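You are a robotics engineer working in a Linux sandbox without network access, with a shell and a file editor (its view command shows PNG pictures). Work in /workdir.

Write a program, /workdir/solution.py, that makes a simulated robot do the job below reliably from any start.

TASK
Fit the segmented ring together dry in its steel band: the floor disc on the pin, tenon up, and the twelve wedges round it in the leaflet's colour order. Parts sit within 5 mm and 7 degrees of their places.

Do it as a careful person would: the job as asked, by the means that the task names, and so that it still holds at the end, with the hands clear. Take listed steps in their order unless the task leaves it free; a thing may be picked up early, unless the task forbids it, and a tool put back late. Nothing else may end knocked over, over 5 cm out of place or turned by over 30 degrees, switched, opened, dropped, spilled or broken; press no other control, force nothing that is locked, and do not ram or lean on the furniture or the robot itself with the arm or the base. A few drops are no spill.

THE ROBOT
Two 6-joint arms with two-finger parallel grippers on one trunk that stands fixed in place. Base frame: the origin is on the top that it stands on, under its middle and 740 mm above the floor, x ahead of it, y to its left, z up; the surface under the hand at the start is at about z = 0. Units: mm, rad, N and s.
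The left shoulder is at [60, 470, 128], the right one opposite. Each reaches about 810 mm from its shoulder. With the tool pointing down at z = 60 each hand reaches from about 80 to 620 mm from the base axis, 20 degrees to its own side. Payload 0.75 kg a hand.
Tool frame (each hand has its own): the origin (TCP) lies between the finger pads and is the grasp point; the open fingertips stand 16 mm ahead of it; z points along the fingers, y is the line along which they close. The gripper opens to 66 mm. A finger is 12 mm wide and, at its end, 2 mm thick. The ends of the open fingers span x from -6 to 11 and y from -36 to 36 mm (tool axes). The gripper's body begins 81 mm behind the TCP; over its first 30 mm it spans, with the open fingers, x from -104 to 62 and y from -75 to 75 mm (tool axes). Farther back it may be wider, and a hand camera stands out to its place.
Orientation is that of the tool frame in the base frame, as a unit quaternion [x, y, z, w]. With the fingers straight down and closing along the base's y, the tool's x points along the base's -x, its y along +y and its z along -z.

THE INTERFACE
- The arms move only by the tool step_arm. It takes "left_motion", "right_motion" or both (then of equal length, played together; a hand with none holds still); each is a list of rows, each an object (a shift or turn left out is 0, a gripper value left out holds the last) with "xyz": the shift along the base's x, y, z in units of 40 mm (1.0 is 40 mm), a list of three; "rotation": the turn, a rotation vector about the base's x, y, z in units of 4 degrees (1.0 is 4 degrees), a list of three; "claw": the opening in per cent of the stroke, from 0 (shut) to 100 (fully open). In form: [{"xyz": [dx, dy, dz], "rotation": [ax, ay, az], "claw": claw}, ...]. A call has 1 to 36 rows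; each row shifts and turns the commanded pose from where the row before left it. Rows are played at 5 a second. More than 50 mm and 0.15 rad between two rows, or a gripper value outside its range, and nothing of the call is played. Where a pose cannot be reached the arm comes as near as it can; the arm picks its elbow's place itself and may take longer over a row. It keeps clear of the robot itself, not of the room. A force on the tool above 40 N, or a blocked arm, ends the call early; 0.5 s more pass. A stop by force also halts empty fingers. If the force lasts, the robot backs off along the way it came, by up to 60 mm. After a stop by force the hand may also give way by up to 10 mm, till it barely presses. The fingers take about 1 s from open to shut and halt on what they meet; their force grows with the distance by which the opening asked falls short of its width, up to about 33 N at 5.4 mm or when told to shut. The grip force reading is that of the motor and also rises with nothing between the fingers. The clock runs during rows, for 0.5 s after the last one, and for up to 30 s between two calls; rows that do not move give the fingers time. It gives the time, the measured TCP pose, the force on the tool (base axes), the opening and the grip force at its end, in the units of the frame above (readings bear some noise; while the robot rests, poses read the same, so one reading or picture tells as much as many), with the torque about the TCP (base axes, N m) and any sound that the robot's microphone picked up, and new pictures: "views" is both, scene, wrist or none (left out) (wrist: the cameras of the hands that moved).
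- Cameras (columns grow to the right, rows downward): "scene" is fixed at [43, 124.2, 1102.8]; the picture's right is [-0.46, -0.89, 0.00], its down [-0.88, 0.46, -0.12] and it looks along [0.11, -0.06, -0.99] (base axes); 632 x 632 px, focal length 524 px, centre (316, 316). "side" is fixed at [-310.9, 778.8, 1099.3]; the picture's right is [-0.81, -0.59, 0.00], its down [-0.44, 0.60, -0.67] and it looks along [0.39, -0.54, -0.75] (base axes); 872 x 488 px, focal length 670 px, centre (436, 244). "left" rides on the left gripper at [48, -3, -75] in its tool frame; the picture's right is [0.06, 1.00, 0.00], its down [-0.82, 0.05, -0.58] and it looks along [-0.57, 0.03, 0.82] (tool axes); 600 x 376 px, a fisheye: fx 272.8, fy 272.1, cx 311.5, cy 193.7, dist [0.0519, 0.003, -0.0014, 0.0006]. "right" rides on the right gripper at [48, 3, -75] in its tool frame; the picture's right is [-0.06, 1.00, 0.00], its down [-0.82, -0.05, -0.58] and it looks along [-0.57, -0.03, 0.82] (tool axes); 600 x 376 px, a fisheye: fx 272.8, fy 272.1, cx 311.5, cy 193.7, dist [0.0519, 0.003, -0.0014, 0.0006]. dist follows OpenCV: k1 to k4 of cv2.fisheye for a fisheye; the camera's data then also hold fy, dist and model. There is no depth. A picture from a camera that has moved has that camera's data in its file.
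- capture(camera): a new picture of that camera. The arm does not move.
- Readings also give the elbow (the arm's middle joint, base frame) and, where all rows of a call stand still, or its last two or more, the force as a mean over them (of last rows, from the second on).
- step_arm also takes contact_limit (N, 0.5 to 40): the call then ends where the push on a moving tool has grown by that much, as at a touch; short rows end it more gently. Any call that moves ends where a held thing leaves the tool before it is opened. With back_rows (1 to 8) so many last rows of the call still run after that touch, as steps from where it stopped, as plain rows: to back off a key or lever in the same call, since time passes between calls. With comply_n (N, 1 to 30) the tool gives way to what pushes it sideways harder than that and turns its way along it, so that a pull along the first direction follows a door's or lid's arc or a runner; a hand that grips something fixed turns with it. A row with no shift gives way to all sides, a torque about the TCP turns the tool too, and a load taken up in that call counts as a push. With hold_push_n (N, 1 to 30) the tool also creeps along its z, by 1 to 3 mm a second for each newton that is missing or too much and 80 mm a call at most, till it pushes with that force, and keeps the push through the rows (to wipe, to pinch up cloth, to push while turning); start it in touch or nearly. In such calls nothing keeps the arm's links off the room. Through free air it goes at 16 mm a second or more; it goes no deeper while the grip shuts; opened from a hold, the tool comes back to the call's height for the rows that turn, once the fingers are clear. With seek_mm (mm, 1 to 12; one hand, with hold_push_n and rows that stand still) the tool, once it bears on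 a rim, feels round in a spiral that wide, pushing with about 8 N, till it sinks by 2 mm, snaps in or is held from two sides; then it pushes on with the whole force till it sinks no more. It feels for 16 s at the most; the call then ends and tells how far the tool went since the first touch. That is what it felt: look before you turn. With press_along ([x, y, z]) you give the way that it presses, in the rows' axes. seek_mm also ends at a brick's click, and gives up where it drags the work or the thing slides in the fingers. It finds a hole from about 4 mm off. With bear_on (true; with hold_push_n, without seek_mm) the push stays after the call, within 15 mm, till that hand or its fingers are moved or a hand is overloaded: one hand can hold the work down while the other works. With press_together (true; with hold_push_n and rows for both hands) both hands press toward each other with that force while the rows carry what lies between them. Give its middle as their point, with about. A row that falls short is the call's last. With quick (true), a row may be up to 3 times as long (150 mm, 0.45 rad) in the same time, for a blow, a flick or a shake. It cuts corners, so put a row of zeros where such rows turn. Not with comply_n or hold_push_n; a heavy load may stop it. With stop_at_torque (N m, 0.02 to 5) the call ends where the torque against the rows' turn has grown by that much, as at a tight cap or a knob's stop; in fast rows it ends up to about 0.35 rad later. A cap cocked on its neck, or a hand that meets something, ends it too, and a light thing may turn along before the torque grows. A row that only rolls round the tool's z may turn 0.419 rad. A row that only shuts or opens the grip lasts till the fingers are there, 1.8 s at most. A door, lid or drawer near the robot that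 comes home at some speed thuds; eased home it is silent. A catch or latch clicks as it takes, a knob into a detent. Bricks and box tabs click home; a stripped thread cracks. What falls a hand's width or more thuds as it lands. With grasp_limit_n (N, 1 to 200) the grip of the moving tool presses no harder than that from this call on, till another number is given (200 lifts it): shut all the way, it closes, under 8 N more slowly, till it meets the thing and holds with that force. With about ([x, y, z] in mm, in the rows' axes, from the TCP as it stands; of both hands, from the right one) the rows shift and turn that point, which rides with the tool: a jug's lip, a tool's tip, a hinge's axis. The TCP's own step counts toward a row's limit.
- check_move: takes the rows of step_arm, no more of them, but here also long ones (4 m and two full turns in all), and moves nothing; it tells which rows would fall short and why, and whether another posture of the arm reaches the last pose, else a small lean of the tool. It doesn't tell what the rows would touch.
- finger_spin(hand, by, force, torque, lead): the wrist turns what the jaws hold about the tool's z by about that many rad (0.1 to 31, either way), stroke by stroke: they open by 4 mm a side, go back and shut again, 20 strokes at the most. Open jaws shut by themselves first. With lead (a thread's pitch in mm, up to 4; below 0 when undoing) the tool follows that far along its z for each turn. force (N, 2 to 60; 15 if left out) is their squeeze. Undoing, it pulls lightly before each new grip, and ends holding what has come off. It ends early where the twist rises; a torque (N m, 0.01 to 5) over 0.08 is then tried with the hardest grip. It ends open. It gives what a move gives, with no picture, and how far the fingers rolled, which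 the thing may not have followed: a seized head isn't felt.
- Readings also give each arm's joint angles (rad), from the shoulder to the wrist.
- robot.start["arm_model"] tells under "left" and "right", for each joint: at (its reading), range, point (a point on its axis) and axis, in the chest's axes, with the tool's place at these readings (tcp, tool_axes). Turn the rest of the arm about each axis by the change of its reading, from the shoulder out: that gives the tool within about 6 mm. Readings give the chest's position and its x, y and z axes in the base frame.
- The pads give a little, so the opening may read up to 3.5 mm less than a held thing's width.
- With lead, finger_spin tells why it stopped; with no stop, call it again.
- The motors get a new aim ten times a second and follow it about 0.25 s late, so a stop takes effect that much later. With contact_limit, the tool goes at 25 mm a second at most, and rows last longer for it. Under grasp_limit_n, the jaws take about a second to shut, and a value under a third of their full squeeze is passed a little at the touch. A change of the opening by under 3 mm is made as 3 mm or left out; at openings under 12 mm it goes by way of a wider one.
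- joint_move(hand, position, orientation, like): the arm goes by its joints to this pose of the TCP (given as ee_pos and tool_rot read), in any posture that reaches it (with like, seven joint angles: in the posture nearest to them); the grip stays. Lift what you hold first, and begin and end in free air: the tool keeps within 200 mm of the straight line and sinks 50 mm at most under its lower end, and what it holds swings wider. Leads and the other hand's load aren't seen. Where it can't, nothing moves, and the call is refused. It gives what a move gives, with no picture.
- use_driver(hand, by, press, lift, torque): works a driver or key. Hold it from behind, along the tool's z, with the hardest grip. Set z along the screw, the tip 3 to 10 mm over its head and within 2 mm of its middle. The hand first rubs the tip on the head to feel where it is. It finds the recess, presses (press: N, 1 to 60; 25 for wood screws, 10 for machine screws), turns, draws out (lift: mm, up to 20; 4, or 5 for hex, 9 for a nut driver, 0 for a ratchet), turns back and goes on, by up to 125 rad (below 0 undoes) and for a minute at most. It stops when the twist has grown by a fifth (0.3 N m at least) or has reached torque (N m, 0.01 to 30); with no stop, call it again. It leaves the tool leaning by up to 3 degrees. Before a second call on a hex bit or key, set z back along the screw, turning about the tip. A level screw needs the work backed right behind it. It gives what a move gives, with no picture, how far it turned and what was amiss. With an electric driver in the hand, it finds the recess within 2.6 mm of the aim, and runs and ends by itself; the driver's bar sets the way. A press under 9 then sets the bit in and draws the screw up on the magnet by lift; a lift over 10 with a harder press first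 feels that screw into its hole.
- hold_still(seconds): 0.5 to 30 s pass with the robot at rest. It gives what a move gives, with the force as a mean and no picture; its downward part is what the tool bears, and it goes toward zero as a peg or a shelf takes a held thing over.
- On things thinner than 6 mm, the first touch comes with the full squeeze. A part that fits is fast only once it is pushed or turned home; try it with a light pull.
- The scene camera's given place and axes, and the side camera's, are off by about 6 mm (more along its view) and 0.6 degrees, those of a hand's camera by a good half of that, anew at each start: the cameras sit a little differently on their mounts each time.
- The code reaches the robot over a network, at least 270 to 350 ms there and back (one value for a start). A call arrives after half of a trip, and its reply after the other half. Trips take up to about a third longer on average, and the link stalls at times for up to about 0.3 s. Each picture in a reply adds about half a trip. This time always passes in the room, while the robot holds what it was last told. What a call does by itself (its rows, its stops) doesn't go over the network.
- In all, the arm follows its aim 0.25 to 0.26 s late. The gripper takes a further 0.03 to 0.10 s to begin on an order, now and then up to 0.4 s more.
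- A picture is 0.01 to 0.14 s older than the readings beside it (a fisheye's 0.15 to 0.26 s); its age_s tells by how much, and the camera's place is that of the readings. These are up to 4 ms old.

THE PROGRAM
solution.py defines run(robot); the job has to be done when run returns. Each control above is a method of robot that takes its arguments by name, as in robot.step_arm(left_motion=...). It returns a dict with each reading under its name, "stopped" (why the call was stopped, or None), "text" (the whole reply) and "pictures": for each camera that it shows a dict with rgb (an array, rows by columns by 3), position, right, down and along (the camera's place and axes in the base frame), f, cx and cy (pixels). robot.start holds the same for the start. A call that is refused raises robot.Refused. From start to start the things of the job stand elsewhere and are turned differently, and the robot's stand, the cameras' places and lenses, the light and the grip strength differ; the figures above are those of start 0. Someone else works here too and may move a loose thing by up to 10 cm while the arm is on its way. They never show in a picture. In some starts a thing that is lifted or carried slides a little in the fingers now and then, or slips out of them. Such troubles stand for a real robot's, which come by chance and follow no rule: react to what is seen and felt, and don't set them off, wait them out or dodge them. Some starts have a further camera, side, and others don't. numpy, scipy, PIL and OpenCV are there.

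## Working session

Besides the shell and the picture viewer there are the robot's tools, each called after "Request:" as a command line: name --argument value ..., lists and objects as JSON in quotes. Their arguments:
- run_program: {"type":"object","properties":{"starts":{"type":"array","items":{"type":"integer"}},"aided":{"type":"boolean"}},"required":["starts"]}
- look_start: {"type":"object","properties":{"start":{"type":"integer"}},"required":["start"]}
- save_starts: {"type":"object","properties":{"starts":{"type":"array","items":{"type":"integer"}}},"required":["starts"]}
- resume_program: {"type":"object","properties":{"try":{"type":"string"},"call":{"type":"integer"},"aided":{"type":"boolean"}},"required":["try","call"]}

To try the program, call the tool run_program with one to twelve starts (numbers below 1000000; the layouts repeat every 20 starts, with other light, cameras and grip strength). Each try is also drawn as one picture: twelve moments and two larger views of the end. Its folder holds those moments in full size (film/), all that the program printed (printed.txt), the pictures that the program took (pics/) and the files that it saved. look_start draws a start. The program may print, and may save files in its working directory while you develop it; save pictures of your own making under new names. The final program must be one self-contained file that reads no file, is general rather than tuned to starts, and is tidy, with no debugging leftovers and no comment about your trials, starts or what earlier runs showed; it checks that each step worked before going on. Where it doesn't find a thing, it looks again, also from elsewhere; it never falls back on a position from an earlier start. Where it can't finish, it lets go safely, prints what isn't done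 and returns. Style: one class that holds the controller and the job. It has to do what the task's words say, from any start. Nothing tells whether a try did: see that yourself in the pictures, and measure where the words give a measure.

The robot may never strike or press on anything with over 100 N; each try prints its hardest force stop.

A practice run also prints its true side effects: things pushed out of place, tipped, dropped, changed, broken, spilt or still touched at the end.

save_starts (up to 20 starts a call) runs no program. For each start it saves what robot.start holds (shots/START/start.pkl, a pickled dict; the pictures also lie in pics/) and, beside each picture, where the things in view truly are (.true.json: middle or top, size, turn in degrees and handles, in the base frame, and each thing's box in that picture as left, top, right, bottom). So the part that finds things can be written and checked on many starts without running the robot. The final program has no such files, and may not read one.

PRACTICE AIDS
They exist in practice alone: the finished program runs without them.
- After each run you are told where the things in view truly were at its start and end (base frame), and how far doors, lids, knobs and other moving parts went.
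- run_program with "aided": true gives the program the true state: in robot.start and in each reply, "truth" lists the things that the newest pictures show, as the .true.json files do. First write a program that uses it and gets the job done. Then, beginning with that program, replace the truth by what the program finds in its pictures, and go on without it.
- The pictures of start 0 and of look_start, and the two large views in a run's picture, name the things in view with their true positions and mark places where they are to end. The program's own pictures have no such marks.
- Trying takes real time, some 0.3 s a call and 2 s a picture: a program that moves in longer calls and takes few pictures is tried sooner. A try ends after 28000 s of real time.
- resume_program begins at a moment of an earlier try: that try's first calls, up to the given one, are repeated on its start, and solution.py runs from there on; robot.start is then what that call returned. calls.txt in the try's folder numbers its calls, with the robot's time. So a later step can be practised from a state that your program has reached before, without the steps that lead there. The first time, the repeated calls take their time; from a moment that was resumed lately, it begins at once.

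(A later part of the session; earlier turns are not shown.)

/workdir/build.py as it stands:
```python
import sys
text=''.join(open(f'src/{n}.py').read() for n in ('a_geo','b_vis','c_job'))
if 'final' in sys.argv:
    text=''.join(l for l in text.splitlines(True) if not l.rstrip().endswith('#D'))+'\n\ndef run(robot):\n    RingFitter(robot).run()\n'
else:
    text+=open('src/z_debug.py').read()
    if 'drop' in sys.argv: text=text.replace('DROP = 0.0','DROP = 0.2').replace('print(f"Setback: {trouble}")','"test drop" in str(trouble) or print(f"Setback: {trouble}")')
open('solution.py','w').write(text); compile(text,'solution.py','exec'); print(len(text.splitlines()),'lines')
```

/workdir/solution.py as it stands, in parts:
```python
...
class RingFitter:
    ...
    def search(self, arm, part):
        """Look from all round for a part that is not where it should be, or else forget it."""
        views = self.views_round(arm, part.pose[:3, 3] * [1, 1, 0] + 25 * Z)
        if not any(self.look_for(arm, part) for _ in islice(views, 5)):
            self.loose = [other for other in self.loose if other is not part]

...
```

```bash
cd /workdir && cp -r src tmp/src_v24 && python3 build.py final && sed -n 1,400p solution.py; awk 'length>100' solution.py | wc -l; python3 -m pyflakes solution.py 2>&1 | head; python3 -m pycodestyle --max-line-length=100 solution.py 2>&1 | head
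```

```text
1772 lines
"""Fit the segmented ring together in its steel band.

The fixed cameras find the jig and the loose parts. Each hand then measures its
own errors against the jig, and every grasp and every placing is steered by
fitting the parts' known edges to the picture of that hand's camera.
Units are mm and rad; a pose is a 4 x 4 matrix.
"""
from collections import Counter, defaultdict
from contextlib import suppress
from itertools import islice, product
from types import SimpleNamespace as Record

import cv2
import numpy as np
from numpy.linalg import inv, norm
from scipy.optimize import linear_sum_assignment
from scipy.spatial.transform import Rotation

DEG = np.pi / 180
X, Y, Z = np.eye(3)

# The jig. Its frame lies on the table under the pin, with x halfway between two of its screws.
PLATE_RADIUS, FLOOR = 117.9, 17.8
BAND_RADIUS, BAND_TOP = 101.8, 26.0
SCREW_CIRCLE, SCREW_RADIUS, SCREW_ANGLES = 110.5, 4.3, np.array([60, 180, 300]) * DEG
# The parts. Their frames lie at their middles; a wedge's x points to its long face.
DISC_RADIUS, DISC_THICKNESS, TENON_RADIUS = 66.0, 8.0, 22.0
LENGTH, WIDTH, HEIGHT = 51.4, 29.8, 24.0
RING_RADIUS = 82.0
# The leaflet's order, anticlockwise from above. It begins at the band's clamp, which is halfway
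# between two screws, and repeats as the screws do.
ORDER = ("maple", "walnut", "maple", "padauk") * 3
PITCH = 2 * np.pi / len(ORDER)

# The table's mat, and colours as log(red / green) and log(blue / green) less those of the mat.
MAT = np.float32([115, 138, 109])
TINTS = {"table": (0.0, 0.0), "maple": (0.31, -0.08), "padauk": (1.08, -0.19),
         "walnut": (0.51, -0.09), "plate": (0.01, 0.32), "grey": (0.18, 0.17)}
WOODS = ("maple", "walnut", "padauk")

# The hand, in its tool frame: the fingers' ends, and a finger's outline beside its pad.
TIP_X, TIP_Z = 3.5, 16.0
FINGER_OUTLINE = np.array([[13.0, 13.4, -9], [8.7, 0.1, 16], [-1.7, 0.0, 16], [-10.6, 2.45, -9]])
FULL_OPENING = 66.0
# The gripper as balls (x, y, z, radius): motor, wrist, camera, rear stalk, rail and fingers.
BODY = np.array([[0.0, 0, -125, 45], [0, 0, -200, 55], [52, 0, -85, 20], [-55, 0, -130, 30],
                 [-95, 0, -125, 38], *product((-14, 14), (-61, 61), [-95], [15]),
                 *product([0], (-42, 42), [-60], [20]), *product([0], (-27, 27), [-15], [12])])
JOINTS = [0, 1, 3, 4, 5, 6]
# What is expected of an arm's lag (see aim_for) before it has moved, and how surely.
LAG = np.r_[0, 0, -7, np.zeros(9), 0.022, 0.007, 0.0018, 0.013]
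LAG_DOUBT = np.diag(np.r_[2, 2, 3, 0.015, 0.015, 0.004, np.full(6, 0.002), 0.005, 0.003, 0.0005,
                          0.003] ** 2)
DOWN, OVERTURNED = np.diag([-1.0, 1, -1, 1]), np.diag([1.0, -1, -1, 1])
# Other work lies on the table from so far to either side of the jig on.
NEIGHBOURS = 430.0
# The leaflet leans back, and the wall is so far behind its foot.
LEAFLET_LEAN, LEAFLET_DEPTH = 26 * DEG, 195.0
# The scene camera's pole on the base's origin and an arm's pedestal, as drums (radius, top).
POLE = [(54, 55), (37, 110), (22, 1100)]
PEDESTAL = [(120, 97), (40, 218)]
# Fingertips and carried parts travel so far above everything else, and so far from the leaflet.
HEADROOM, BERTH = 18.0, 25.0
TILTS = np.array([0, 8, -8, 16, -16, 24, -24, 32, -32]) * DEG


# ---------------------------------------------------------------- poses

def turn(vector):
    return cv2.Rodrigues(np.asarray(vector, float))[0]


def turn_vector(matrix):
    return Rotation.from_matrix(matrix).as_rotvec()


def pose(place=(0, 0, 0), axes=np.eye(3)):
    result = np.eye(4)
    result[:3, :3], result[:3, 3] = axes, place
    return result


def level_pose(x, y, z, yaw=0.0):
    return pose((x, y, z), turn(Z * yaw))


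def round_jig(angle, radius, height):
    return level_pose(radius * np.cos(angle), radius * np.sin(angle), height, angle)


def twist(vector):
    return pose(vector[:3], turn(vector[3:]))


def untwist(matrix):
    return np.r_[matrix[:3, 3], turn_vector(matrix[:3, :3])]


def apply(matrix, points):
    return points @ matrix[:3, :3].T + matrix[:3, 3]


def raised(matrix, height):
    return pose(Z * height) @ matrix


def unit(vector):
    return vector / np.maximum(norm(vector, axis=-1, keepdims=True), 1e-9)


def wrap(angle):
    return (angle + np.pi) % (2 * np.pi) - np.pi


def yaw_of(matrix):
    return np.arctan2(matrix[1, 0] - matrix[0, 1], matrix[0, 0] + matrix[1, 1])


def lean_of(matrix):
    return np.arccos(min(1.0, abs(matrix[2, 2])))


def angle_about(axis, first, second):
    first, second = first - axis * (axis @ first), second - axis * (axis @ second)
    return np.arctan2(axis @ np.cross(first, second), first @ second)


def jacobian(function, at, steps):
    base = function(at)
    return np.array([(function(at + step) - base) / step.sum() for step in np.diag(steps)]).T


def spread(*deviations):
    """Covariance of a pose from deviations along x, y, z (mm) and about them (degrees)."""
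    return np.diag(np.array(deviations) * [1, 1, 1, DEG, DEG, DEG]) ** 2


def carried(covariance, matrix):
    """A pose's covariance, taken from a frame to the frame in which `matrix` is its pose."""
    axes, carry = matrix[:3, :3], np.zeros((6, 6))
    carry[:3, :3] = carry[3:, 3:] = axes
    carry[:3, 3:] = np.cross(matrix[:3, 3], axes.T).T
    return carry @ covariance @ carry.T


def gap_between(first, second):
    """The distance and the angle between two poses."""
    change = untwist(inv(first) @ second)
    return norm(change[:3]), norm(change[3:])


# ---------------------------------------------------------------- arm geometry

def read_chain(start, hand):
    model = start["arm_model"][hand]
    chest = pose(start["chest position"],
                 Rotation.from_matrix(np.array(start["chest axes"]).T).as_matrix())
    tool = chest @ pose(model["tcp"],
                        Rotation.from_matrix(np.array(model["tool_axes"]).T).as_matrix())
    points = apply(chest, np.array(model["point"])[JOINTS])
    return Record(at=np.array(model["at"])[JOINTS], limits=np.array(model["range"])[JOINTS],
                  points=points, axes=unit(np.array(model["axis"])[JOINTS] @ chest[:3, :3].T),
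                  tool=tool, wrist=apply(inv(tool), points[4]))


def forward(chain, angles):
    result = np.eye(4)
    for point, axis, change in zip(chain.points, chain.axes, angles - chain.at):
        rotation = turn(axis * change)
        result = result @ pose(point - rotation @ point, rotation)
    return result @ chain.tool


def solve_joints(chain, tool):
    """Joint angles (elbow up) for a tool pose, and the mm of reach that are left over."""
    axes = chain.axes
    shoulder, elbow, wrist = chain.points[[1, 2, 4]]
    upper, lower = elbow - shoulder, wrist - elbow
    goal = apply(tool, chain.wrist) - shoulder
    swing = angle_about(axes[0], np.cross(axes[1], Z), goal)
    goal = turn(-swing * axes[0]) @ goal
    cosine = (goal @ goal - upper @ upper - lower @ lower) / (2 * norm(upper) * norm(lower))
    bend = np.arccos(np.clip(cosine, -1, 0.999)) - angle_about(axes[2], upper, lower)
    lift = angle_about(axes[1], upper + turn(bend * axes[2]) @ lower, goal)
    forearm = turn(swing * axes[0]) @ turn(lift * axes[1]) @ turn(bend * axes[2])
    rest = forearm.T @ tool[:3, :3] @ chain.tool[:3, :3].T
    pointing = rest @ axes[5]
    nodded = angle_about(axes[4], axes[3], axes[5])
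    nod = np.copysign(np.arccos(np.clip(axes[3] @ pointing, -1, 1)), nodded) - nodded
    roll = angle_about(axes[3], turn(nod * axes[4]) @ axes[5], pointing)
    rest = (turn(roll * axes[3]) @ turn(nod * axes[4])).T @ rest
    spin = angle_about(axes[5], axes[4], rest @ axes[4])
    angles = chain.at + [swing, lift, bend, roll, nod, spin]
    angles[5] = wrap(angles[5])
    return angles, norm(upper) + norm(lower) - norm(goal)


def inverse(chain, tool):
    """As solve_joints, with the rounding of the arm's model taken out."""
    angles, spare = solve_joints(chain, tool)
    if spare > 1:
        angles = solve_joints(chain, tool @ inv(forward(chain, angles)) @ tool)[0]
    return angles, spare


def aim_for(chain, angles, side, lag):
    """The command at which the soft joints come to rest at these angles, each from that side.

    `lag` holds the offsets of the command (0 to 5) and of the joints (6 to 11), their sag
    under the arm's weight (12, 13) and their dead bands (14, 15).
    """
    reach = norm(apply(forward(chain, angles), chain.wrist)[:2] - chain.points[1, :2]) / 500
    sag = np.array([0, lag[12] * reach, lag[13], 0, 0, 0])
    band = lag[14] * np.array([1.0, 0, 3, 1, 1, 1]) + lag[15] * (0.2 + 0.8 * reach) * np.eye(6)[1]
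    tool = forward(chain, angles + lag[6:12] + side * band - sag)
    return pose(lag[:3]) @ tool @ pose(axes=turn(lag[3:6]))


def rows_between(first, second):
    """The rows of step_arm that lead from one commanded pose to another."""
    shift, rotation = second[:3, 3] - first[:3, 3], turn_vector(second[:3, :3] @ first[:3, :3].T)
    count = int(max(norm(shift) / 49, norm(rotation) / 0.147)) + 1
    return [{"xyz": (shift / 40 / count).tolist(),
             "rotation": (rotation / (4 * DEG) / count).tolist()} for _ in range(count)]


# ---------------------------------------------------------------- shapes

SHORT = LENGTH / 2 - WIDTH * np.tan(PITCH / 2)
OUTLINE = np.array([[WIDTH / 2, -LENGTH / 2], [WIDTH / 2, LENGTH / 2],
                    [-WIDTH / 2, SHORT], [-WIDTH / 2, -SHORT]])
CORNERS = np.array([[x, y, z] for z in (-HEIGHT / 2, HEIGHT / 2) for x, y in OUTLINE])
FACES = [(0, 1, 5, 4), (1, 2, 6, 5), (2, 3, 7, 6), (3, 0, 4, 7), (3, 2, 1, 0), (4, 5, 6, 7)]
NORMALS = unit(np.array([np.cross(CORNERS[b] - CORNERS[a], CORNERS[c] - CORNERS[b])
                         for a, b, c, _ in FACES]))
OFFSETS = np.array([normal @ CORNERS[face[0]] for normal, face in zip(NORMALS, FACES)])
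WEDGE_EDGES = [(sorted(set(FACES[i]) & set(FACES[j])), i, j) for i in range(6) for j in range(i)
               if len(set(FACES[i]) & set(FACES[j])) == 2]
# The ways a wedge can lie: flat, on its long face, on its short face, on an end.
RESTS = [turn(axis * angle_about(axis, NORMALS[face], -Z))
         for face, axis in ((4, Y), (0, Y), (2, Y), (1, unit(np.cross(NORMALS[1], Z))))]
DISC_TOP = DISC_THICKNESS - HEIGHT / 2


def directions(count):
    angles = np.arange(count) * 2 * np.pi / count
    return np.stack([np.cos(angles), np.sin(angles), 0 * angles], 1)


def hull(kind):
    """The corners of a part's convex hull."""
    if kind != "disc":
        return CORNERS
    circles = ((DISC_RADIUS, -HEIGHT / 2), (DISC_RADIUS, DISC_TOP), (TENON_RADIUS, HEIGHT / 2))
    return np.vstack([directions(32) * radius + Z * height for radius, height in circles])


def resting(kind, axes, ground):
    """The pose, over the origin, in which a part that is turned so touches the ground."""
    return pose(Z * (ground - (hull(kind) @ axes[2]).min()), axes)


def postures(kind, grounds):
    """The ways in which a part may come to lie: on any face, level or propped up."""
    rests, lean = (RESTS[:1], 12 * DEG) if kind == "disc" else (RESTS, 24 * DEG)
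    for rest, tip, ground in product(rests, [0 * Z, *directions(8) * lean], grounds):
        yield resting(kind, turn(tip) @ rest, ground)


def drum(radius, bottom, top):
    return np.vstack([directions(24), -Z, Z]), np.r_[np.full(24, radius), -bottom, top]


def solids(kind, placed):
    """The convex pieces of a part, each as the normals and offsets of its faces."""
    pieces = [(NORMALS, OFFSETS)]
    if kind == "disc":
        pieces = [drum(DISC_RADIUS, -HEIGHT / 2, DISC_TOP), drum(TENON_RADIUS, 0, HEIGHT / 2)]
    elif kind == "jig":
        pieces = [drum(PLATE_RADIUS, 0, FLOOR)]
    return [(normals @ placed[:3, :3].T, offsets + normals @ placed[:3, :3].T @ placed[:3, 3])
            for normals, offsets in pieces]


def clearance(points, pieces):
    """How far each point is, at least, from the nearest of the convex pieces."""
    return np.min([(points @ normals.T - offsets).max(1) for normals, offsets in pieces], 0)


def hidden(eye, points, pieces, margin=0.0):
    """Which points lie behind one of the convex pieces, as seen from the eye."""
    result = np.zeros(len(points), bool)
    for normals, offsets in pieces:
        rate = (points - eye) @ normals.T
        share = (offsets + margin - normals @ eye) / np.where(np.abs(rate) < 1e-9, 1e-9, rate)
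        enter = np.where(rate < 0, share, 0).max(1)
        result |= (enter < np.where(rate >= 0, share, 9).min(1)) & (enter < 0.98)
    return result


# An edge is a set of points with their tangents, the way out of the shape at each,
# and its look: (kind, colour), with the kinds outline, crease, ridge and finger.

def line_edge(first, second, outward, look, count):
    shares = np.linspace(0.1, 0.9, count)[:, None]
    return Record(points=first + shares * (second - first), look=look,
                  tangents=np.tile(unit(second - first), (count, 1)),
                  outward=np.tile(outward, (count, 1)))


def arc_edge(radius, height, look, count, keep=slice(None)):
    outward = directions(count)[keep]
    return Record(points=outward * radius + Z * height, tangents=np.cross(Z, outward),
                  outward=outward, look=look)


def moved_edge(edge, matrix, keep=slice(None)):
    return Record(points=apply(matrix, edge.points[keep]), look=edge.look,
                  tangents=edge.tangents[keep] @ matrix[:3, :3].T,
                  outward=edge.outward[keep] @ matrix[:3, :3].T)


def wedge_edges(colour, eye, up=Z, top_only=False):
    """A wedge's outline as seen from the eye, and the creases round its bright top."""
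    facing = (NORMALS @ eye - OFFSETS) / norm(eye)
    top = np.argmax(NORMALS @ up)
    edges = []
    for (a, b), first, second in WEDGE_EDGES:
        least, most = sorted(facing[[first, second]])
        if most <= 0 or (top not in (first, second) and (top_only or least > 0)):
            continue
        if least <= 0:
            look, outward = ("outline", colour), NORMALS[first] + NORMALS[second]
        elif least > 0.12:
            look, outward = ("crease", colour), NORMALS[first] + NORMALS[second] - NORMALS[top]
        else:
            continue
        count = int(norm(CORNERS[a] - CORNERS[b]) / 2.5)
        edges.append(line_edge(CORNERS[a], CORNERS[b], unit(outward), look, count))
    return edges


def disc_edges(eye, top_only=False):
    rim = directions(120) @ eye - DISC_RADIUS
    tenon = directions(48) @ eye - TENON_RADIUS
    edges = [arc_edge(DISC_RADIUS, DISC_TOP, ("outline", "walnut"), 120, rim < 0),
             arc_edge(DISC_RADIUS, DISC_TOP, ("crease", "walnut"), 120, rim > 25),
             arc_edge(TENON_RADIUS, HEIGHT / 2, ("crease", "walnut"), 48, tenon > 8)]
    if not top_only:
        edges.append(arc_edge(DISC_RADIUS, -HEIGHT / 2, ("outline", "walnut"), 120, rim > 5))
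    return edges


def part_edges(kind, eye, up=Z, top_only=False):
    return disc_edges(eye, top_only) if kind == "disc" else wedge_edges(kind, eye, up, top_only)


def jig_edges():
    flanks = np.abs(directions(24)[:, 1]) > 0.8
    screw = arc_edge(SCREW_RADIUS, FLOOR, ("outline", "grey"), 24, flanks)
    return [arc_edge(BAND_RADIUS, BAND_TOP, ("ridge", None), 240),
            arc_edge(PLATE_RADIUS, FLOOR, ("outline", "plate"), 240),
            *(moved_edge(screw, round_jig(angle, SCREW_CIRCLE, 0)) for angle in SCREW_ANGLES)]


def finger_edges(opening):
    edges = []
    for side in (1, -1):
        corners = (FINGER_OUTLINE + Y * opening / 2) * [1, side, 1]
        for first, second, outward in zip(corners, corners[1:], (X, -side * Y, -side * Y)):
            edges.append(line_edge(first, second, outward, ("finger", None), 12))
    return edges


def finger_points(opening):
    """Points on the lowest 20 mm of the two fingers, in the tool's frame."""
    return np.array([[TIP_X + x * (5.5 + 0.3 * up), side * (opening / 2 + back * (2 + 0.5 * up)),
                      TIP_Z - up]
                     for side, x, back, up in product((1, -1), (1, -1), (0, 1), (0, 6, 12, 20))])


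def gap_to_post(tool, foot, drums):
    """The least gap from the gripper's body to a stack of drums that stands on that spot."""
    balls = apply(tool, BODY[:, :3])
    outside = np.c_[norm(balls[:, :2] - foot, axis=1), balls[:, 2]] - np.array(drums)[:, None]
    return (norm(np.maximum(outside, 0), axis=2) - BODY[:, 3]).min()


def grasp_pose(flip, tilt):
    """The tool in a part's frame: it closes along x and leans by `tilt` about that line."""
    return (level_pose(0, 0, HEIGHT / 2 - 6, flip * np.pi / 2) @ DOWN @ pose(axes=turn(Y * tilt))
            @ pose((1 - TIP_X, 0, 5 - TIP_Z)))


def laying_pose(grip):
    """The tool's lean, about its closing line, that brings the held part nearest to level."""
    top = grip[:3, 2] * -np.sign(grip[2, 2])
    tilt = angle_about(Y, top, -Z) * np.hypot(top[0], top[2])
    return DOWN @ pose(axes=turn(Y * np.clip(tilt, TILTS.min(), TILTS.max())))

0
python3.13: No module named pyflakes
python3.13: No module named pycodestyle
```

```bash
cd /workdir && cat > tmp/lint.py <<'E'
import ast,re,collections
src=open('solution.py').read(); t=ast.parse(src)
loads=collections.Counter(n.id for n in ast.walk(t) if isinstance(n,ast.Name) and isinstance(n.ctx,ast.Load))
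attrs=collections.Counter(n.attr for n in ast.walk(t) if isinstance(n,ast.Attribute) and isinstance(n.ctx,ast.Load))
for n in t.body:
    names=[]
    if isinstance(n,(ast.Import,ast.ImportFrom)): names=[a.asname or a.name for a in n.names]
    elif isinstance(n,ast.FunctionDef): names=[n.name]
    elif isinstance(n,ast.Assign): names=[x.id for tg in n.targets for x in ast.walk(tg) if isinstance(x,ast.Name)]
    elif isinstance(n,ast.ClassDef):
        for f in n.body:
            if isinstance(f,ast.FunctionDef) and not attrs[f.name] and f.name!='__init__': print('unused method',f.name)
    for x in names:
        if not loads[x] and x!='run': print('unused',x)
for f in ast.walk(t):
    if isinstance(f,ast.FunctionDef):
        st={n.id for n in ast.walk(f) if isinstance(n,ast.Name) and isinstance(n.ctx,ast.Store)}|{a.arg for a in f.args.args}
        ld={n.id for n in ast.walk(f) if isinstance(n,ast.Name) and isinstance(n.ctx,ast.Load)}
        if st-ld-{'_','self'}: print(f.name,st-ld-{'_','self'})
kw={k.arg for n in ast.walk(t) if isinstance(n,ast.Call) and getattr(n.func,'id','')=='Record' for k in n.keywords if k.arg}
print('record fields never read:',[k for k in kw if not attrs[k]])
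print([l for l in src.splitlines() if re.search(r'debug|#D|open\(|start \d|print',l)])
print([i for i,l in enumerate(src.splitlines(),1) if l!=l.rstrip() or len(l)>100])
E
python3 tmp/lint.py; tail -30 solution.py
```

```text
record fields never read: []
['            print(f"Setback: {trouble}")', '            print("The ring is fitted.")', '            print("Not done. Parts that are not in the ring:", ", ".join(missing))', '            print("Not done. All parts are in the ring, but it has not passed its check.")']
[]

    def attempt(self, step, *arguments):
        """Take a step and give its result, or None if it fails."""
        try:
            return step(*arguments)
        except (RuntimeError, ValueError, self.robot.Refused) as trouble:
            print(f"Setback: {trouble}")
            return None

    def run(self):
        """Work till the ring is done, or till many steps in a row have not added to it."""
        done, most, idle = False, 0, 0
        while not done and idle < PATIENCE:
            done = self.attempt(self.advance, idle % 8 == 7)
            idle = 0 if len(self.ring) > most else idle + 1
            most = max(most, len(self.ring))
        self.attempt(self.empty_hands)
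        for arm in self.arms:
            self.attempt(self.park, arm)
        missing = [kind_for(slot) for slot in SLOTS if slot not in self.ring]
        if done:
            print("The ring is fitted.")
        elif missing:
            print("Not done. Parts that are not in the ring:", ", ".join(missing))
        else:
            print("Not done. All parts are in the ring, but it has not passed its check.")


def run(robot):
    RingFitter(robot).run()
```

Request:
run_program --starts '[200,201,202,203,204,205,206,207,208,209]'

```text
start 200: the program ran to its end; ended at 649 s after 241 calls; force stops 0; side effects: none; picture: runs/025_start200/film.png
truly, at the start (base frame, mm): walnut floor disc middle [416.0, 352.0, 12.0], turned -89.0 degrees; maple wedge middle [389.0, -200.0, 12.0], turned -177.0 degrees; padauk wedge middle [127.0, -208.0, 12.0], turned 32.0 degrees; walnut wedge middle [213.0, -225.0, 12.0], turned -1.0 degrees; maple wedge middle [486.0, -274.0, 12.0], turned -16.0 degrees; padauk wedge middle [314.0, -109.0, 12.0], turned -25.0 degrees; walnut wedge middle [238.0, -335.0, 12.0], turned -12.0 degrees; maple wedge middle [431.0, -54.0, 12.0], turned -178.0 degrees; maple wedge middle [298.0, -212.0, 12.0], turned -112.0 degrees; walnut wedge middle [122.0, 307.0, 12.0], turned 111.0 degrees; maple wedge middle [67.0, 109.0, 12.0], turned 141.0 degrees; maple wedge middle [135.0, -30.0, 12.0], turned -99.0 degrees; padauk wedge middle [403.0, 183.0, 12.0], turned 57.0 degrees; leaflet middle [582.0, 22.0, 133.0], turned -93.0 degrees
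truly, at the end (base frame, mm): walnut floor disc middle [308.0, 70.0, 30.0], turned 2.0 degrees; maple wedge middle [347.0, -1.0, 30.0], turned -150.0 degrees; padauk wedge middle [237.0, 31.0, 30.0], turned 120.0 degrees; walnut wedge middle [237.0, 113.0, 30.0], turned 59.0 degrees; maple wedge middle [267.0, 1.0, 30.0], turned 150.0 degrees; padauk wedge middle [380.0, 29.0, 30.0], turned -120.0 degrees; walnut wedge middle [307.0, -13.0, 30.0], turned 180.0 degrees; maple wedge middle [391.0, 71.0, 30.0], turned -90.0 degrees; maple wedge middle [226.0, 72.0, 30.0], turned 89.0 degrees; walnut wedge middle [380.0, 112.0, 30.0], turned -60.0 degrees; maple wedge middle [268.0, 142.0, 30.0], turned 30.0 degrees; maple wedge middle [349.0, 141.0, 30.0], turned -30.0 degrees; padauk wedge middle [308.0, 152.0, 30.0], turned 0.0 degrees; small plywood quarter middle [241.0, 600.0, 6.0], turned -90.0 degrees; small plywood quarter middle [346.0, 600.0, 6.0], turned -90.0 degrees; t-nut board middle [288.0, -665.0, 9.0], turned -90.0 degrees
The ring is fitted.

start 201: the program ran to its end; ended at 699 s after 252 calls; force stops 0; side effects: none; picture: runs/025_start201/film.png
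truly, at the start (base frame, mm): walnut floor disc middle [549.0, 133.0, 12.0], turned 60.0 degrees; maple wedge middle [323.0, -351.0, 12.0], turned -162.0 degrees; padauk wedge middle [235.0, -461.0, 12.0], turned 143.0 degrees; walnut wedge middle [181.0, -112.0, 12.0], turned -7.0 degrees; maple wedge middle [458.0, -410.0, 12.0], turned -111.0 degrees; padauk wedge middle [462.0, -317.0, 12.0], turned -98.0 degrees; walnut wedge middle [167.0, -213.0, 12.0], turned 96.0 degrees; maple wedge middle [357.0, -458.0, 12.0], turned 114.0 degrees; maple wedge middle [427.0, -488.0, 12.0], turned 47.0 degrees; walnut wedge middle [281.0, 198.0, 12.0], turned 122.0 degrees; maple wedge middle [359.0, 45.0, 12.0], turned -162.0 degrees; maple wedge middle [220.0, 124.0, 12.0], turned 165.0 degrees; padauk wedge middle [487.0, -32.0, 12.0], turned -173.0 degrees; leaflet middle [641.0, -235.0, 133.0], turned -87.0 degrees; small plywood quarter middle [291.0, 350.0, 6.0], turned -90.0 degrees; small plywood quarter middle [396.0, 350.0, 6.0], turned -90.0 degrees
truly, at the end (base frame, mm): walnut floor disc middle [358.0, -180.0, 30.0], turned -118.0 degrees; maple wedge middle [316.0, -250.0, 30.0], turned 150.0 degrees; padauk wedge middle [358.0, -97.0, 30.0], turned 0.0 degrees; walnut wedge middle [357.0, -262.0, 30.0], turned 180.0 degrees; maple wedge middle [276.0, -179.0, 30.0], turned 90.0 degrees; padauk wedge middle [287.0, -219.0, 30.0], turned 120.0 degrees; walnut wedge middle [429.0, -138.0, 30.0], turned -59.0 degrees; maple wedge middle [398.0, -251.0, 30.0], turned -150.0 degrees; maple wedge middle [317.0, -108.0, 30.0], turned 30.0 degrees; walnut wedge middle [288.0, -138.0, 30.0], turned 60.0 degrees; maple wedge middle [441.0, -179.0, 30.0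], turned -89.0 degrees; maple wedge middle [399.0, -108.0, 30.0], turned -30.0 degrees; padauk wedge middle [429.0, -220.0, 30.0], turned -120.0 degrees; small plywood quarter middle [291.0, 350.0, 6.0], turned -90.0 degrees; small plywood quarter middle [396.0, 350.0, 6.0], turned -90.0 degrees; small plywood quarter middle [501.0, 340.0, 6.0], turned -90.0 degrees
The ring is fitted.

start 202: the program ran to its end; ended at 697 s after 261 calls; force stops 0; side effects: none; picture: runs/025_start202/film.png
truly, at the start (base frame, mm): walnut floor disc middle [514.0, 305.0, 12.0], turned -30.0 degrees; maple wedge middle [188.0, 93.0, 12.0], turned 103.0 degrees; padauk wedge middle [157.0, -292.0, 12.0], turned -40.0 degrees; walnut wedge middle [426.0, -145.0, 12.0], turned 35.0 degrees; maple wedge middle [494.0, -130.0, 12.0], turned 86.0 degrees; padauk wedge middle [479.0, -56.0, 12.0], turned 89.0 degrees; walnut wedge middle [401.0, -294.0, 12.0], turned 33.0 degrees; maple wedge middle [439.0, -219.0, 12.0], turned -23.0 degrees; maple wedge middle [526.0, -328.0, 12.0], turned 136.0 degrees; walnut wedge middle [264.0, 170.0, 12.0], turned 9.0 degrees; maple wedge middle [301.0, 249.0, 12.0], turned 78.0 degrees; maple wedge middle [188.0, -72.0, 12.0], turned 52.0 degrees; padauk wedge middle [252.0, 365.0, 12.0], turned -133.0 degrees; leaflet middle [643.0, -40.0, 133.0], turned -90.0 degrees
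truly, at the end (base frame, mm): walnut floor disc middle [358.0, 20.0, 30.0], turned 33.0 degrees; maple wedge middle [441.0, 21.0, 30.0], turned -89.0 degrees; padauk wedge middle [430.0, -21.0, 30.0], turned -120.0 degrees; walnut wedge middle [287.0, 62.0, 30.0], turned 59.0 degrees; maple wedge middle [399.0, -51.0, 30.0], turned -150.0 degrees; padauk wedge middle [287.0, -20.0, 30.0], turned 120.0 degrees; walnut wedge middle [357.0, -63.0, 30.0], turned 180.0 degrees; maple wedge middle [316.0, -50.0, 30.0], turned 150.0 degrees; maple wedge middle [276.0, 22.0, 30.0], turned 89.0 degrees; walnut wedge middle [429.0, 61.0, 30.0], turned -59.0 degrees; maple wedge middle [317.0, 92.0, 30.0], turned 30.0 degrees; maple wedge middle [399.0, 91.0, 30.0], turned -30.0 degrees; padauk wedge middle [358.0, 102.0, 30.0], turned 0.0 degrees; small plywood quarter middle [291.0, 550.0, 6.0], turned -90.0 degrees; small plywood quarter middle [396.0, 550.0, 6.0], turned -90.0 degrees; small plywood quarter middle [501.0, 540.0, 6.0], turned -90.0 degrees
Setback: the right arm stopped: stopped in row 6 (right hand): the held thing left the tool; the commanded pose is now the measured one
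The ring is fitted.

start 203: the program ran to its end; ended at 643 s after 242 calls; force stops 0; side effects: none; picture: runs/025_start203/film.png
truly, at the start (base frame, mm): walnut floor disc middle [550.0, 354.0, 12.0], turned -108.0 degrees; maple wedge middle [105.0, 84.0, 12.0], turned 118.0 degrees; padauk wedge middle [331.0, -264.0, 12.0], turned -113.0 degrees; walnut wedge middle [442.0, -202.0, 12.0], turned -44.0 degrees; maple wedge middle [230.0, -72.0, 12.0], turned 15.0 degrees; padauk wedge middle [455.0, 53.0, 12.0], turned 84.0 degrees; walnut wedge middle [145.0, -129.0, 12.0], turned 41.0 degrees; maple wedge middle [418.0, -99.0, 12.0], turned 9.0 degrees; maple wedge middle [360.0, -196.0, 12.0], turned 18.0 degrees; walnut wedge middle [351.0, 242.0, 12.0], turned 0.0 degrees; maple wedge middle [239.0, 230.0, 12.0], turned -9.0 degrees; maple wedge middle [297.0, 422.0, 12.0], turned -7.0 degrees; padauk wedge middle [263.0, 304.0, 12.0], turned -158.0 degrees; leaflet middle [589.0, 5.0, 133.0], turned -89.0 degrees; small plywood quarter middle [346.0, 600.0, 6.0], turned -90.0 degrees; small plywood quarter middle [241.0, 600.0, 6.0], turned -90.0 degrees
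truly, at the end (base frame, mm): walnut floor disc middle [308.0, 70.0, 30.0], turned -47.0 degrees; maple wedge middle [349.0, 140.0, 30.0], turned -30.0 degrees; padauk wedge middle [237.0, 30.0, 30.0], turned 120.0 degrees; walnut wedge middle [237.0, 111.0, 30.0], turned 60.0 degrees; maple wedge middle [266.0, 0.0, 30.0], turned 150.0 degrees; padauk wedge middle [308.0, 153.0, 30.0], turned 0.0 degrees; walnut wedge middle [307.0, -13.0, 30.0], turned 179.0 degrees; maple wedge middle [226.0, 71.0, 30.0], turned 90.0 degrees; maple wedge middle [348.0, -2.0, 30.0], turned -151.0 degrees; walnut wedge middle [380.0, 111.0, 30.0], turned -60.0 degrees; maple wedge middle [390.0, 70.0, 30.0], turned -90.0 degrees; maple wedge middle [268.0, 141.0, 30.0], turned 30.0 degrees; padauk wedge middle [379.0, 27.0, 30.0], turned -121.0 degrees; small plywood quarter middle [241.0, 600.0, 6.0], turned -90.0 degrees; small plywood quarter middle [346.0, 600.0, 6.0], turned -90.0 degrees; t-nut board middle [288.0, -665.0, 9.0], turned -90.0 degrees
The ring is fitted.

start 204: the program ran to its end; ended at 620 s after 231 calls; force stops 0; side effects: none; picture: runs/025_start204/film.png
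truly, at the start (base frame, mm): walnut floor disc middle [510.0, 340.0, 12.0], turned -53.0 degrees; maple wedge middle [370.0, -233.0, 12.0], turned -18.0 degrees; padauk wedge middle [239.0, -186.0, 12.0], turned -56.0 degrees; walnut wedge middle [273.0, -108.0, 12.0], turned -108.0 degrees; maple wedge middle [448.0, -87.0, 12.0], turned -157.0 degrees; padauk wedge middle [507.0, 45.0, 12.0], turned 95.0 degrees; walnut wedge middle [346.0, -100.0, 12.0], turned -30.0 degrees; maple wedge middle [439.0, -320.0, 12.0], turned -94.0 degrees; maple wedge middle [273.0, -255.0, 12.0], turned -15.0 degrees; walnut wedge middle [97.0, 244.0, 12.0], turned -115.0 degrees; maple wedge middle [232.0, 236.0, 12.0], turned 9.0 degrees; maple wedge middle [163.0, 20.0, 12.0], turned 64.0 degrees; padauk wedge middle [308.0, 261.0, 12.0], turned -14.0 degrees; leaflet middle [651.0, 3.0, 133.0], turned -90.0 degrees; small plywood quarter middle [396.0, 600.0, 6.0], turned -90.0 degrees; small plywood quarter middle [291.0, 600.0, 6.0], turned -90.0 degrees
truly, at the end (base frame, mm): walnut floor disc middle [358.0, 70.0, 30.0], turned -54.0 degrees; maple wedge middle [398.0, -3.0, 30.0], turned -151.0 degrees; padauk wedge middle [286.0, 30.0, 30.0], turned 119.0 degrees; walnut wedge middle [287.0, 112.0, 30.0], turned 60.0 degrees; maple wedge middle [440.0, 70.0, 30.0], turned -90.0 degrees; padauk wedge middle [358.0, 151.0, 30.0], turned 0.0 degrees; walnut wedge middle [356.0, -12.0, 30.0], turned 179.0 degrees; maple wedge middle [275.0, 71.0, 30.0], turned 90.0 degrees; maple wedge middle [316.0, 0.0, 30.0], turned 149.0 degrees; walnut wedge middle [430.0, 111.0, 30.0], turned -60.0 degrees; maple wedge middle [318.0, 141.0, 30.0], turned 30.0 degrees;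 maple wedge middle [399.0, 140.0, 30.0], turned -29.0 degrees; padauk wedge middle [429.0, 27.0, 30.0], turned -121.0 degrees; small plywood quarter middle [291.0, 600.0, 6.0], turned -90.0 degrees; small plywood quarter middle [396.0, 600.0, 6.0], turned -90.0 degrees; t-nut board middle [338.0, -665.0, 9.0], turned -90.0 degrees
The ring is fitted.

start 205: the program ran to its end; ended at 604 s after 236 calls; force stops 0; side effects: none; picture: runs/025_start205/film.png
truly, at the start (base frame, mm): walnut floor disc middle [378.0, 338.0, 12.0], turned 167.0 degrees; maple wedge middle [154.0, 93.0, 12.0], turned -158.0 degrees; padauk wedge middle [277.0, -158.0, 12.0], turned 146.0 degrees; walnut wedge middle [425.0, -198.0, 12.0], turned 109.0 degrees; maple wedge middle [258.0, -310.0, 12.0], turned -27.0 degrees; padauk wedge middle [139.0, -281.0, 12.0], turned -136.0 degrees; walnut wedge middle [143.0, -26.0, 12.0], turned 62.0 degrees; maple wedge middle [458.0, -103.0, 12.0], turned 96.0 degrees; maple wedge middle [304.0, -228.0, 12.0], turned -3.0 degrees; walnut wedge middle [345.0, 185.0, 12.0], turned 46.0 degrees; maple wedge middle [178.0, 348.0, 12.0], turned 106.0 degrees; maple wedge middle [27.0, 107.0, 12.0], turned 157.0 degrees; padauk wedge middle [251.0, 326.0, 12.0], turned 44.0 degrees; leaflet middle [593.0, -40.0, 133.0], turned -90.0 degrees; small plywood quarter middle [346.0, 550.0, 6.0], turned -90.0 degrees; small plywood quarter middle [451.0, 540.0, 6.0], turned -90.0 degrees
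truly, at the end (base frame, mm): walnut floor disc middle [308.0, 20.0, 30.0], turned 138.0 degrees; maple wedge middle [267.0, 92.0, 30.0], turned 30.0 degrees; padauk wedge middle [237.0, -20.0, 30.0], turned 120.0 degrees; walnut wedge middle [307.0, -63.0, 30.0], turned 179.0 degrees; maple wedge middle [267.0, -50.0, 30.0], turned 149.0 degrees; padauk wedge middle [379.0, -21.0, 30.0], turned -120.0 degrees; walnut wedge middle [379.0, 61.0, 30.0], turned -60.0 degrees; maple wedge middle [226.0, 22.0, 30.0], turned 90.0 degrees; maple wedge middle [348.0, -51.0, 30.0], turned -150.0 degrees; walnut wedge middle [237.0, 62.0, 30.0], turned 60.0 degrees; maple wedge middle [390.0, 21.0, 30.0], turned -90.0 degrees; maple wedge middle [349.0, 91.0, 30.0], turned -30.0 degrees; padauk wedge middle [308.0, 103.0, 30.0], turned 0.0 degrees; small plywood quarter middle [346.0, 550.0, 6.0], turned -90.0 degrees; small plywood quarter middle [241.0, 550.0, 6.0], turned -90.0 degrees; small plywood quarter middle [451.0, 540.0, 6.0], turned -90.0 degrees
The ring is fitted.

start 206: the program ran to its end; ended at 629 s after 239 calls; force stops 0; side effects: none; picture: runs/025_start206/film.png
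truly, at the start (base frame, mm): walnut floor disc middle [479.0, 390.0, 12.0], turned -175.0 degrees; maple wedge middle [306.0, 245.0, 12.0], turned 107.0 degrees; padauk wedge middle [191.0, -169.0, 12.0], turned 103.0 degrees; walnut wedge middle [216.0, -270.0, 12.0], turned 14.0 degrees; maple wedge middle [439.0, -32.0, 12.0], turned -108.0 degrees; padauk wedge middle [174.0, -39.0, 12.0], turned 165.0 degrees; walnut wedge middle [402.0, -209.0, 12.0], turned -3.0 degrees; maple wedge middle [406.0, -286.0, 12.0], turned 147.0 degrees; maple wedge middle [351.0, -92.0, 12.0], turned 85.0 degrees; walnut wedge middle [398.0, 241.0, 12.0], turned -102.0 degrees; maple wedge middle [201.0, 195.0, 12.0], turned 35.0 degrees; maple wedge middle [125.0, 296.0, 12.0], turned 103.0 degrees; padauk wedge middle [340.0, 323.0, 12.0], turned 144.0 degrees; leaflet middle [585.0, 18.0, 133.0], turned -91.0 degrees; small plywood quarter middle [346.0, 600.0, 6.0], turned -90.0 degrees; small plywood quarter middle [241.0, 600.0, 6.0], turned -90.0 degrees
truly, at the end (base frame, mm): walnut floor disc middle [308.0, 70.0, 30.0], turned -85.0 degrees; maple wedge middle [268.0, 140.0, 30.0], turned 30.0 degrees; padauk wedge middle [236.0, 30.0, 30.0], turned 119.0 degrees; walnut wedge middle [306.0, -12.0, 30.0], turned 179.0 degrees; maple wedge middle [347.0, -2.0, 30.0], turned -150.0 degrees; padauk wedge middle [379.0, 28.0, 30.0], turned -121.0 degrees; walnut wedge middle [236.0, 112.0, 30.0], turned 60.0 degrees; maple wedge middle [225.0, 71.0, 30.0], turned 89.0 degrees; maple wedge middle [265.0, -1.0, 30.0], turned 149.0 degrees; walnut wedge middle [380.0, 110.0, 30.0], turned -60.0 degrees; maple wedge middle [391.0, 69.0, 30.0], turned -90.0 degrees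; maple wedge middle [350.0, 140.0, 30.0], turned -29.0 degrees; padauk wedge middle [308.0, 152.0, 30.0], turned 0.0 degrees; small plywood quarter middle [241.0, 600.0, 6.0], turned -90.0 degrees; small plywood quarter middle [346.0, 600.0, 6.0], turned -90.0 degrees; small plywood quarter middle [451.0, 590.0, 6.0], turned -90.0 degrees
The ring is fitted.

start 207: the program ran to its end; ended at 591 s after 236 calls; force stops 0; side effects: none; picture: runs/025_start207/film.png
truly, at the start (base frame, mm): walnut floor disc middle [494.0, 297.0, 12.0], turned -22.0 degrees; maple wedge middle [137.0, -46.0, 12.0], turned -174.0 degrees; padauk wedge middle [122.0, -172.0, 12.0], turned 147.0 degrees; walnut wedge middle [501.0, -100.0, 12.0], turned -147.0 degrees; maple wedge middle [399.0, -225.0, 12.0], turned -180.0 degrees; padauk wedge middle [473.0, -232.0, 12.0], turned -32.0 degrees; walnut wedge middle [324.0, -206.0, 12.0], turned 2.0 degrees; maple wedge middle [301.0, -341.0, 12.0], turned -27.0 degrees; maple wedge middle [420.0, -377.0, 12.0], turned 128.0 degrees; walnut wedge middle [370.0, 142.0, 12.0], turned 87.0 degrees; maple wedge middle [351.0, 281.0, 12.0], turned 174.0 degrees; maple wedge middle [491.0, 119.0, 12.0], turned 11.0 degrees; padauk wedge middle [298.0, 123.0, 12.0], turned -118.0 degrees; leaflet middle [643.0, -113.0, 133.0], turned -90.0 degrees; small plywood quarter middle [291.0, 500.0, 6.0], turned -90.0 degrees; small plywood quarter middle [396.0, 500.0, 6.0], turned -90.0 degrees
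truly, at the end (base frame, mm): walnut floor disc middle [358.0, -30.0, 30.0], turned 38.0 degrees; maple wedge middle [398.0, -102.0, 30.0], turned -150.0 degrees; padauk wedge middle [286.0, -70.0, 30.0], turned 120.0 degrees; walnut wedge middle [356.0, -111.0, 30.0], turned 179.0 degrees; maple wedge middle [275.0, -29.0, 30.0], turned 90.0 degrees; padauk wedge middle [430.0, -71.0, 30.0], turned -120.0 degrees; walnut wedge middle [287.0, 12.0, 30.0], turned 60.0 degrees; maple wedge middle [441.0, -29.0, 30.0], turned -89.0 degrees; maple wedge middle [315.0, -100.0, 30.0], turned 150.0 degrees; walnut wedge middle [428.0, 11.0, 30.0], turned -59.0 degrees; maple wedge middle [399.0, 42.0, 30.0], turned -30.0 degrees; maple wedge middle [317.0, 42.0, 30.0], turned 30.0 degrees; padauk wedge middle [358.0, 51.0, 30.0], turned 0.0 degrees; small plywood quarter middle [291.0, 500.0, 6.0], turned -90.0 degrees; small plywood quarter middle [396.0, 500.0, 6.0], turned -90.0 degrees; small plywood quarter middle [501.0, 490.0, 6.0], turned -90.0 degrees
The ring is fitted.

start 208: the program ran to its end; ended at 663 s after 251 calls; force stops 0; side effects: none; picture: runs/025_start208/film.png
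truly, at the start (base frame, mm): walnut floor disc middle [275.0, 274.0, 12.0], turned -110.0 degrees; maple wedge middle [99.0, -196.0, 12.0], turned -27.0 degrees; padauk wedge middle [202.0, -107.0, 12.0], turned 177.0 degrees; walnut wedge middle [195.0, -245.0, 12.0], turned 27.0 degrees; maple wedge middle [434.0, 8.0, 12.0], turned -169.0 degrees; padauk wedge middle [309.0, -162.0, 12.0], turned 35.0 degrees; walnut wedge middle [395.0, -129.0, 12.0], turned 30.0 degrees; maple wedge middle [408.0, -260.0, 12.0], turned 126.0 degrees; maple wedge middle [411.0, -60.0, 12.0], turned -18.0 degrees; walnut wedge middle [126.0, 187.0, 12.0], turned 61.0 degrees; maple wedge middle [188.0, 412.0, 12.0], turned -104.0 degrees; maple wedge middle [415.0, 352.0, 12.0], turned 62.0 degrees; padauk wedge middle [554.0, 322.0, 12.0], turned -95.0 degrees; leaflet middle [588.0, 5.0, 133.0], turned -89.0 degrees
truly, at the end (base frame, mm): walnut floor disc middle [308.0, 70.0, 30.0], turned -20.0 degrees; maple wedge middle [267.0, 142.0, 30.0], turned 30.0 degrees; padauk wedge middle [379.0, 30.0, 30.0], turned -120.0 degrees; walnut wedge middle [307.0, -12.0, 30.0], turned 180.0 degrees; maple wedge middle [391.0, 71.0, 30.0], turned -90.0 degrees; padauk wedge middle [237.0, 30.0, 30.0], turned 120.0 degrees; walnut wedge middle [237.0, 112.0, 30.0], turned 60.0 degrees; maple wedge middle [226.0, 71.0, 30.0], turned 90.0 degrees; maple wedge middle [350.0, 141.0, 30.0], turned -29.0 degrees; walnut wedge middle [380.0, 111.0, 30.0], turned -59.0 degrees; maple wedge middle [266.0, 0.0, 30.0], turned 150.0 degrees; maple wedge middle [349.0, -2.0, 30.0], turned -150.0 degrees; padauk wedge middle [308.0, 152.0, 30.0], turned 1.0 degrees; small plywood quarter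 middle [241.0, 600.0, 6.0], turned -90.0 degrees; small plywood quarter middle [346.0, 600.0, 6.0], turned -90.0 degrees; t-nut board middle [288.0, -665.0, 9.0], turned -90.0 degrees
The ring is fitted.

start 209: the program ran to its end; ended at 621 s after 231 calls; force stops 0; side effects: none; picture: runs/025_start209/film.png
truly, at the start (base frame, mm): walnut floor disc middle [485.0, 238.0, 12.0], turned 108.0 degrees; maple wedge middle [182.0, -59.0, 12.0], turned -115.0 degrees; padauk wedge middle [314.0, -182.0, 12.0], turned 10.0 degrees; walnut wedge middle [379.0, -317.0, 12.0], turned 78.0 degrees; maple wedge middle [202.0, -164.0, 12.0], turned -144.0 degrees; padauk wedge middle [277.0, -328.0, 12.0], turned -90.0 degrees; walnut wedge middle [401.0, -225.0, 12.0], turned 2.0 degrees; maple wedge middle [485.0, -202.0, 12.0], turned -37.0 degrees; maple wedge middle [604.0, -345.0, 12.0], turned -111.0 degrees; walnut wedge middle [289.0, 133.0, 12.0], turned 120.0 degrees; maple wedge middle [330.0, 277.0, 12.0], turned 47.0 degrees; maple wedge middle [417.0, 109.0, 12.0], turned -37.0 degrees; padauk wedge middle [182.0, 214.0, 12.0], turned -51.0 degrees; leaflet middle [641.0, -81.0, 133.0], turned -92.0 degrees; small plywood quarter middle [291.0, 500.0, 6.0], turned -90.0 degrees; small plywood quarter middle [396.0, 500.0, 6.0], turned -90.0 degrees
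truly, at the end (base frame, mm): walnut floor disc middle [358.0, -30.0, 30.0], turned 167.0 degrees; maple wedge middle [316.0, -100.0, 30.0], turned 150.0 degrees; padauk wedge middle [286.0, -70.0, 30.0], turned 120.0 degrees; walnut wedge middle [288.0, 12.0, 30.0], turned 60.0 degrees; maple wedge middle [276.0, -29.0, 30.0], turned 90.0 degrees; padauk wedge middle [429.0, -71.0, 30.0], turned -120.0 degrees; walnut wedge middle [356.0, -112.0, 30.0], turned 179.0 degrees; maple wedge middle [398.0, -101.0, 30.0], turned -150.0 degrees; maple wedge middle [441.0, -30.0, 30.0], turned -90.0 degrees; walnut wedge middle [429.0, 11.0, 30.0], turned -60.0 degrees; maple wedge middle [399.0, 41.0, 30.0], turned -30.0 degrees; maple wedge middle [318.0, 42.0, 30.0], turned 30.0 degrees; padauk wedge middle [359.0, 53.0, 30.0], turned 0.0 degrees; small plywood quarter middle [291.0, 500.0, 6.0], turned -90.0 degrees; small plywood quarter middle [396.0, 500.0, 6.0], turned -90.0 degrees; small plywood quarter middle [501.0, 490.0, 6.0], turned -90.0 degrees
The ring is fitted.
```

```bash
cd /workdir && cmp solution.py runs/025_start200/solution.py && echo same && ls runs | tail -12 && cat runs/025_start20*/printed.txt
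```

```text
same
024_start84
024_start85
025_start200
025_start201
025_start202
025_start203
025_start204
025_start205
025_start206
025_start207
025_start208
025_start209
The ring is fitted.
The ring is fitted.
Setback: the right arm stopped: stopped in row 6 (right hand): the held thing left the tool; the commanded pose is now the measured one
The ring is fitted.
The ring is fitted.
The ring is fitted.
The ring is fitted.
The ring is fitted.
The ring is fitted.
The ring is fitted.
The ring is fitted.
```

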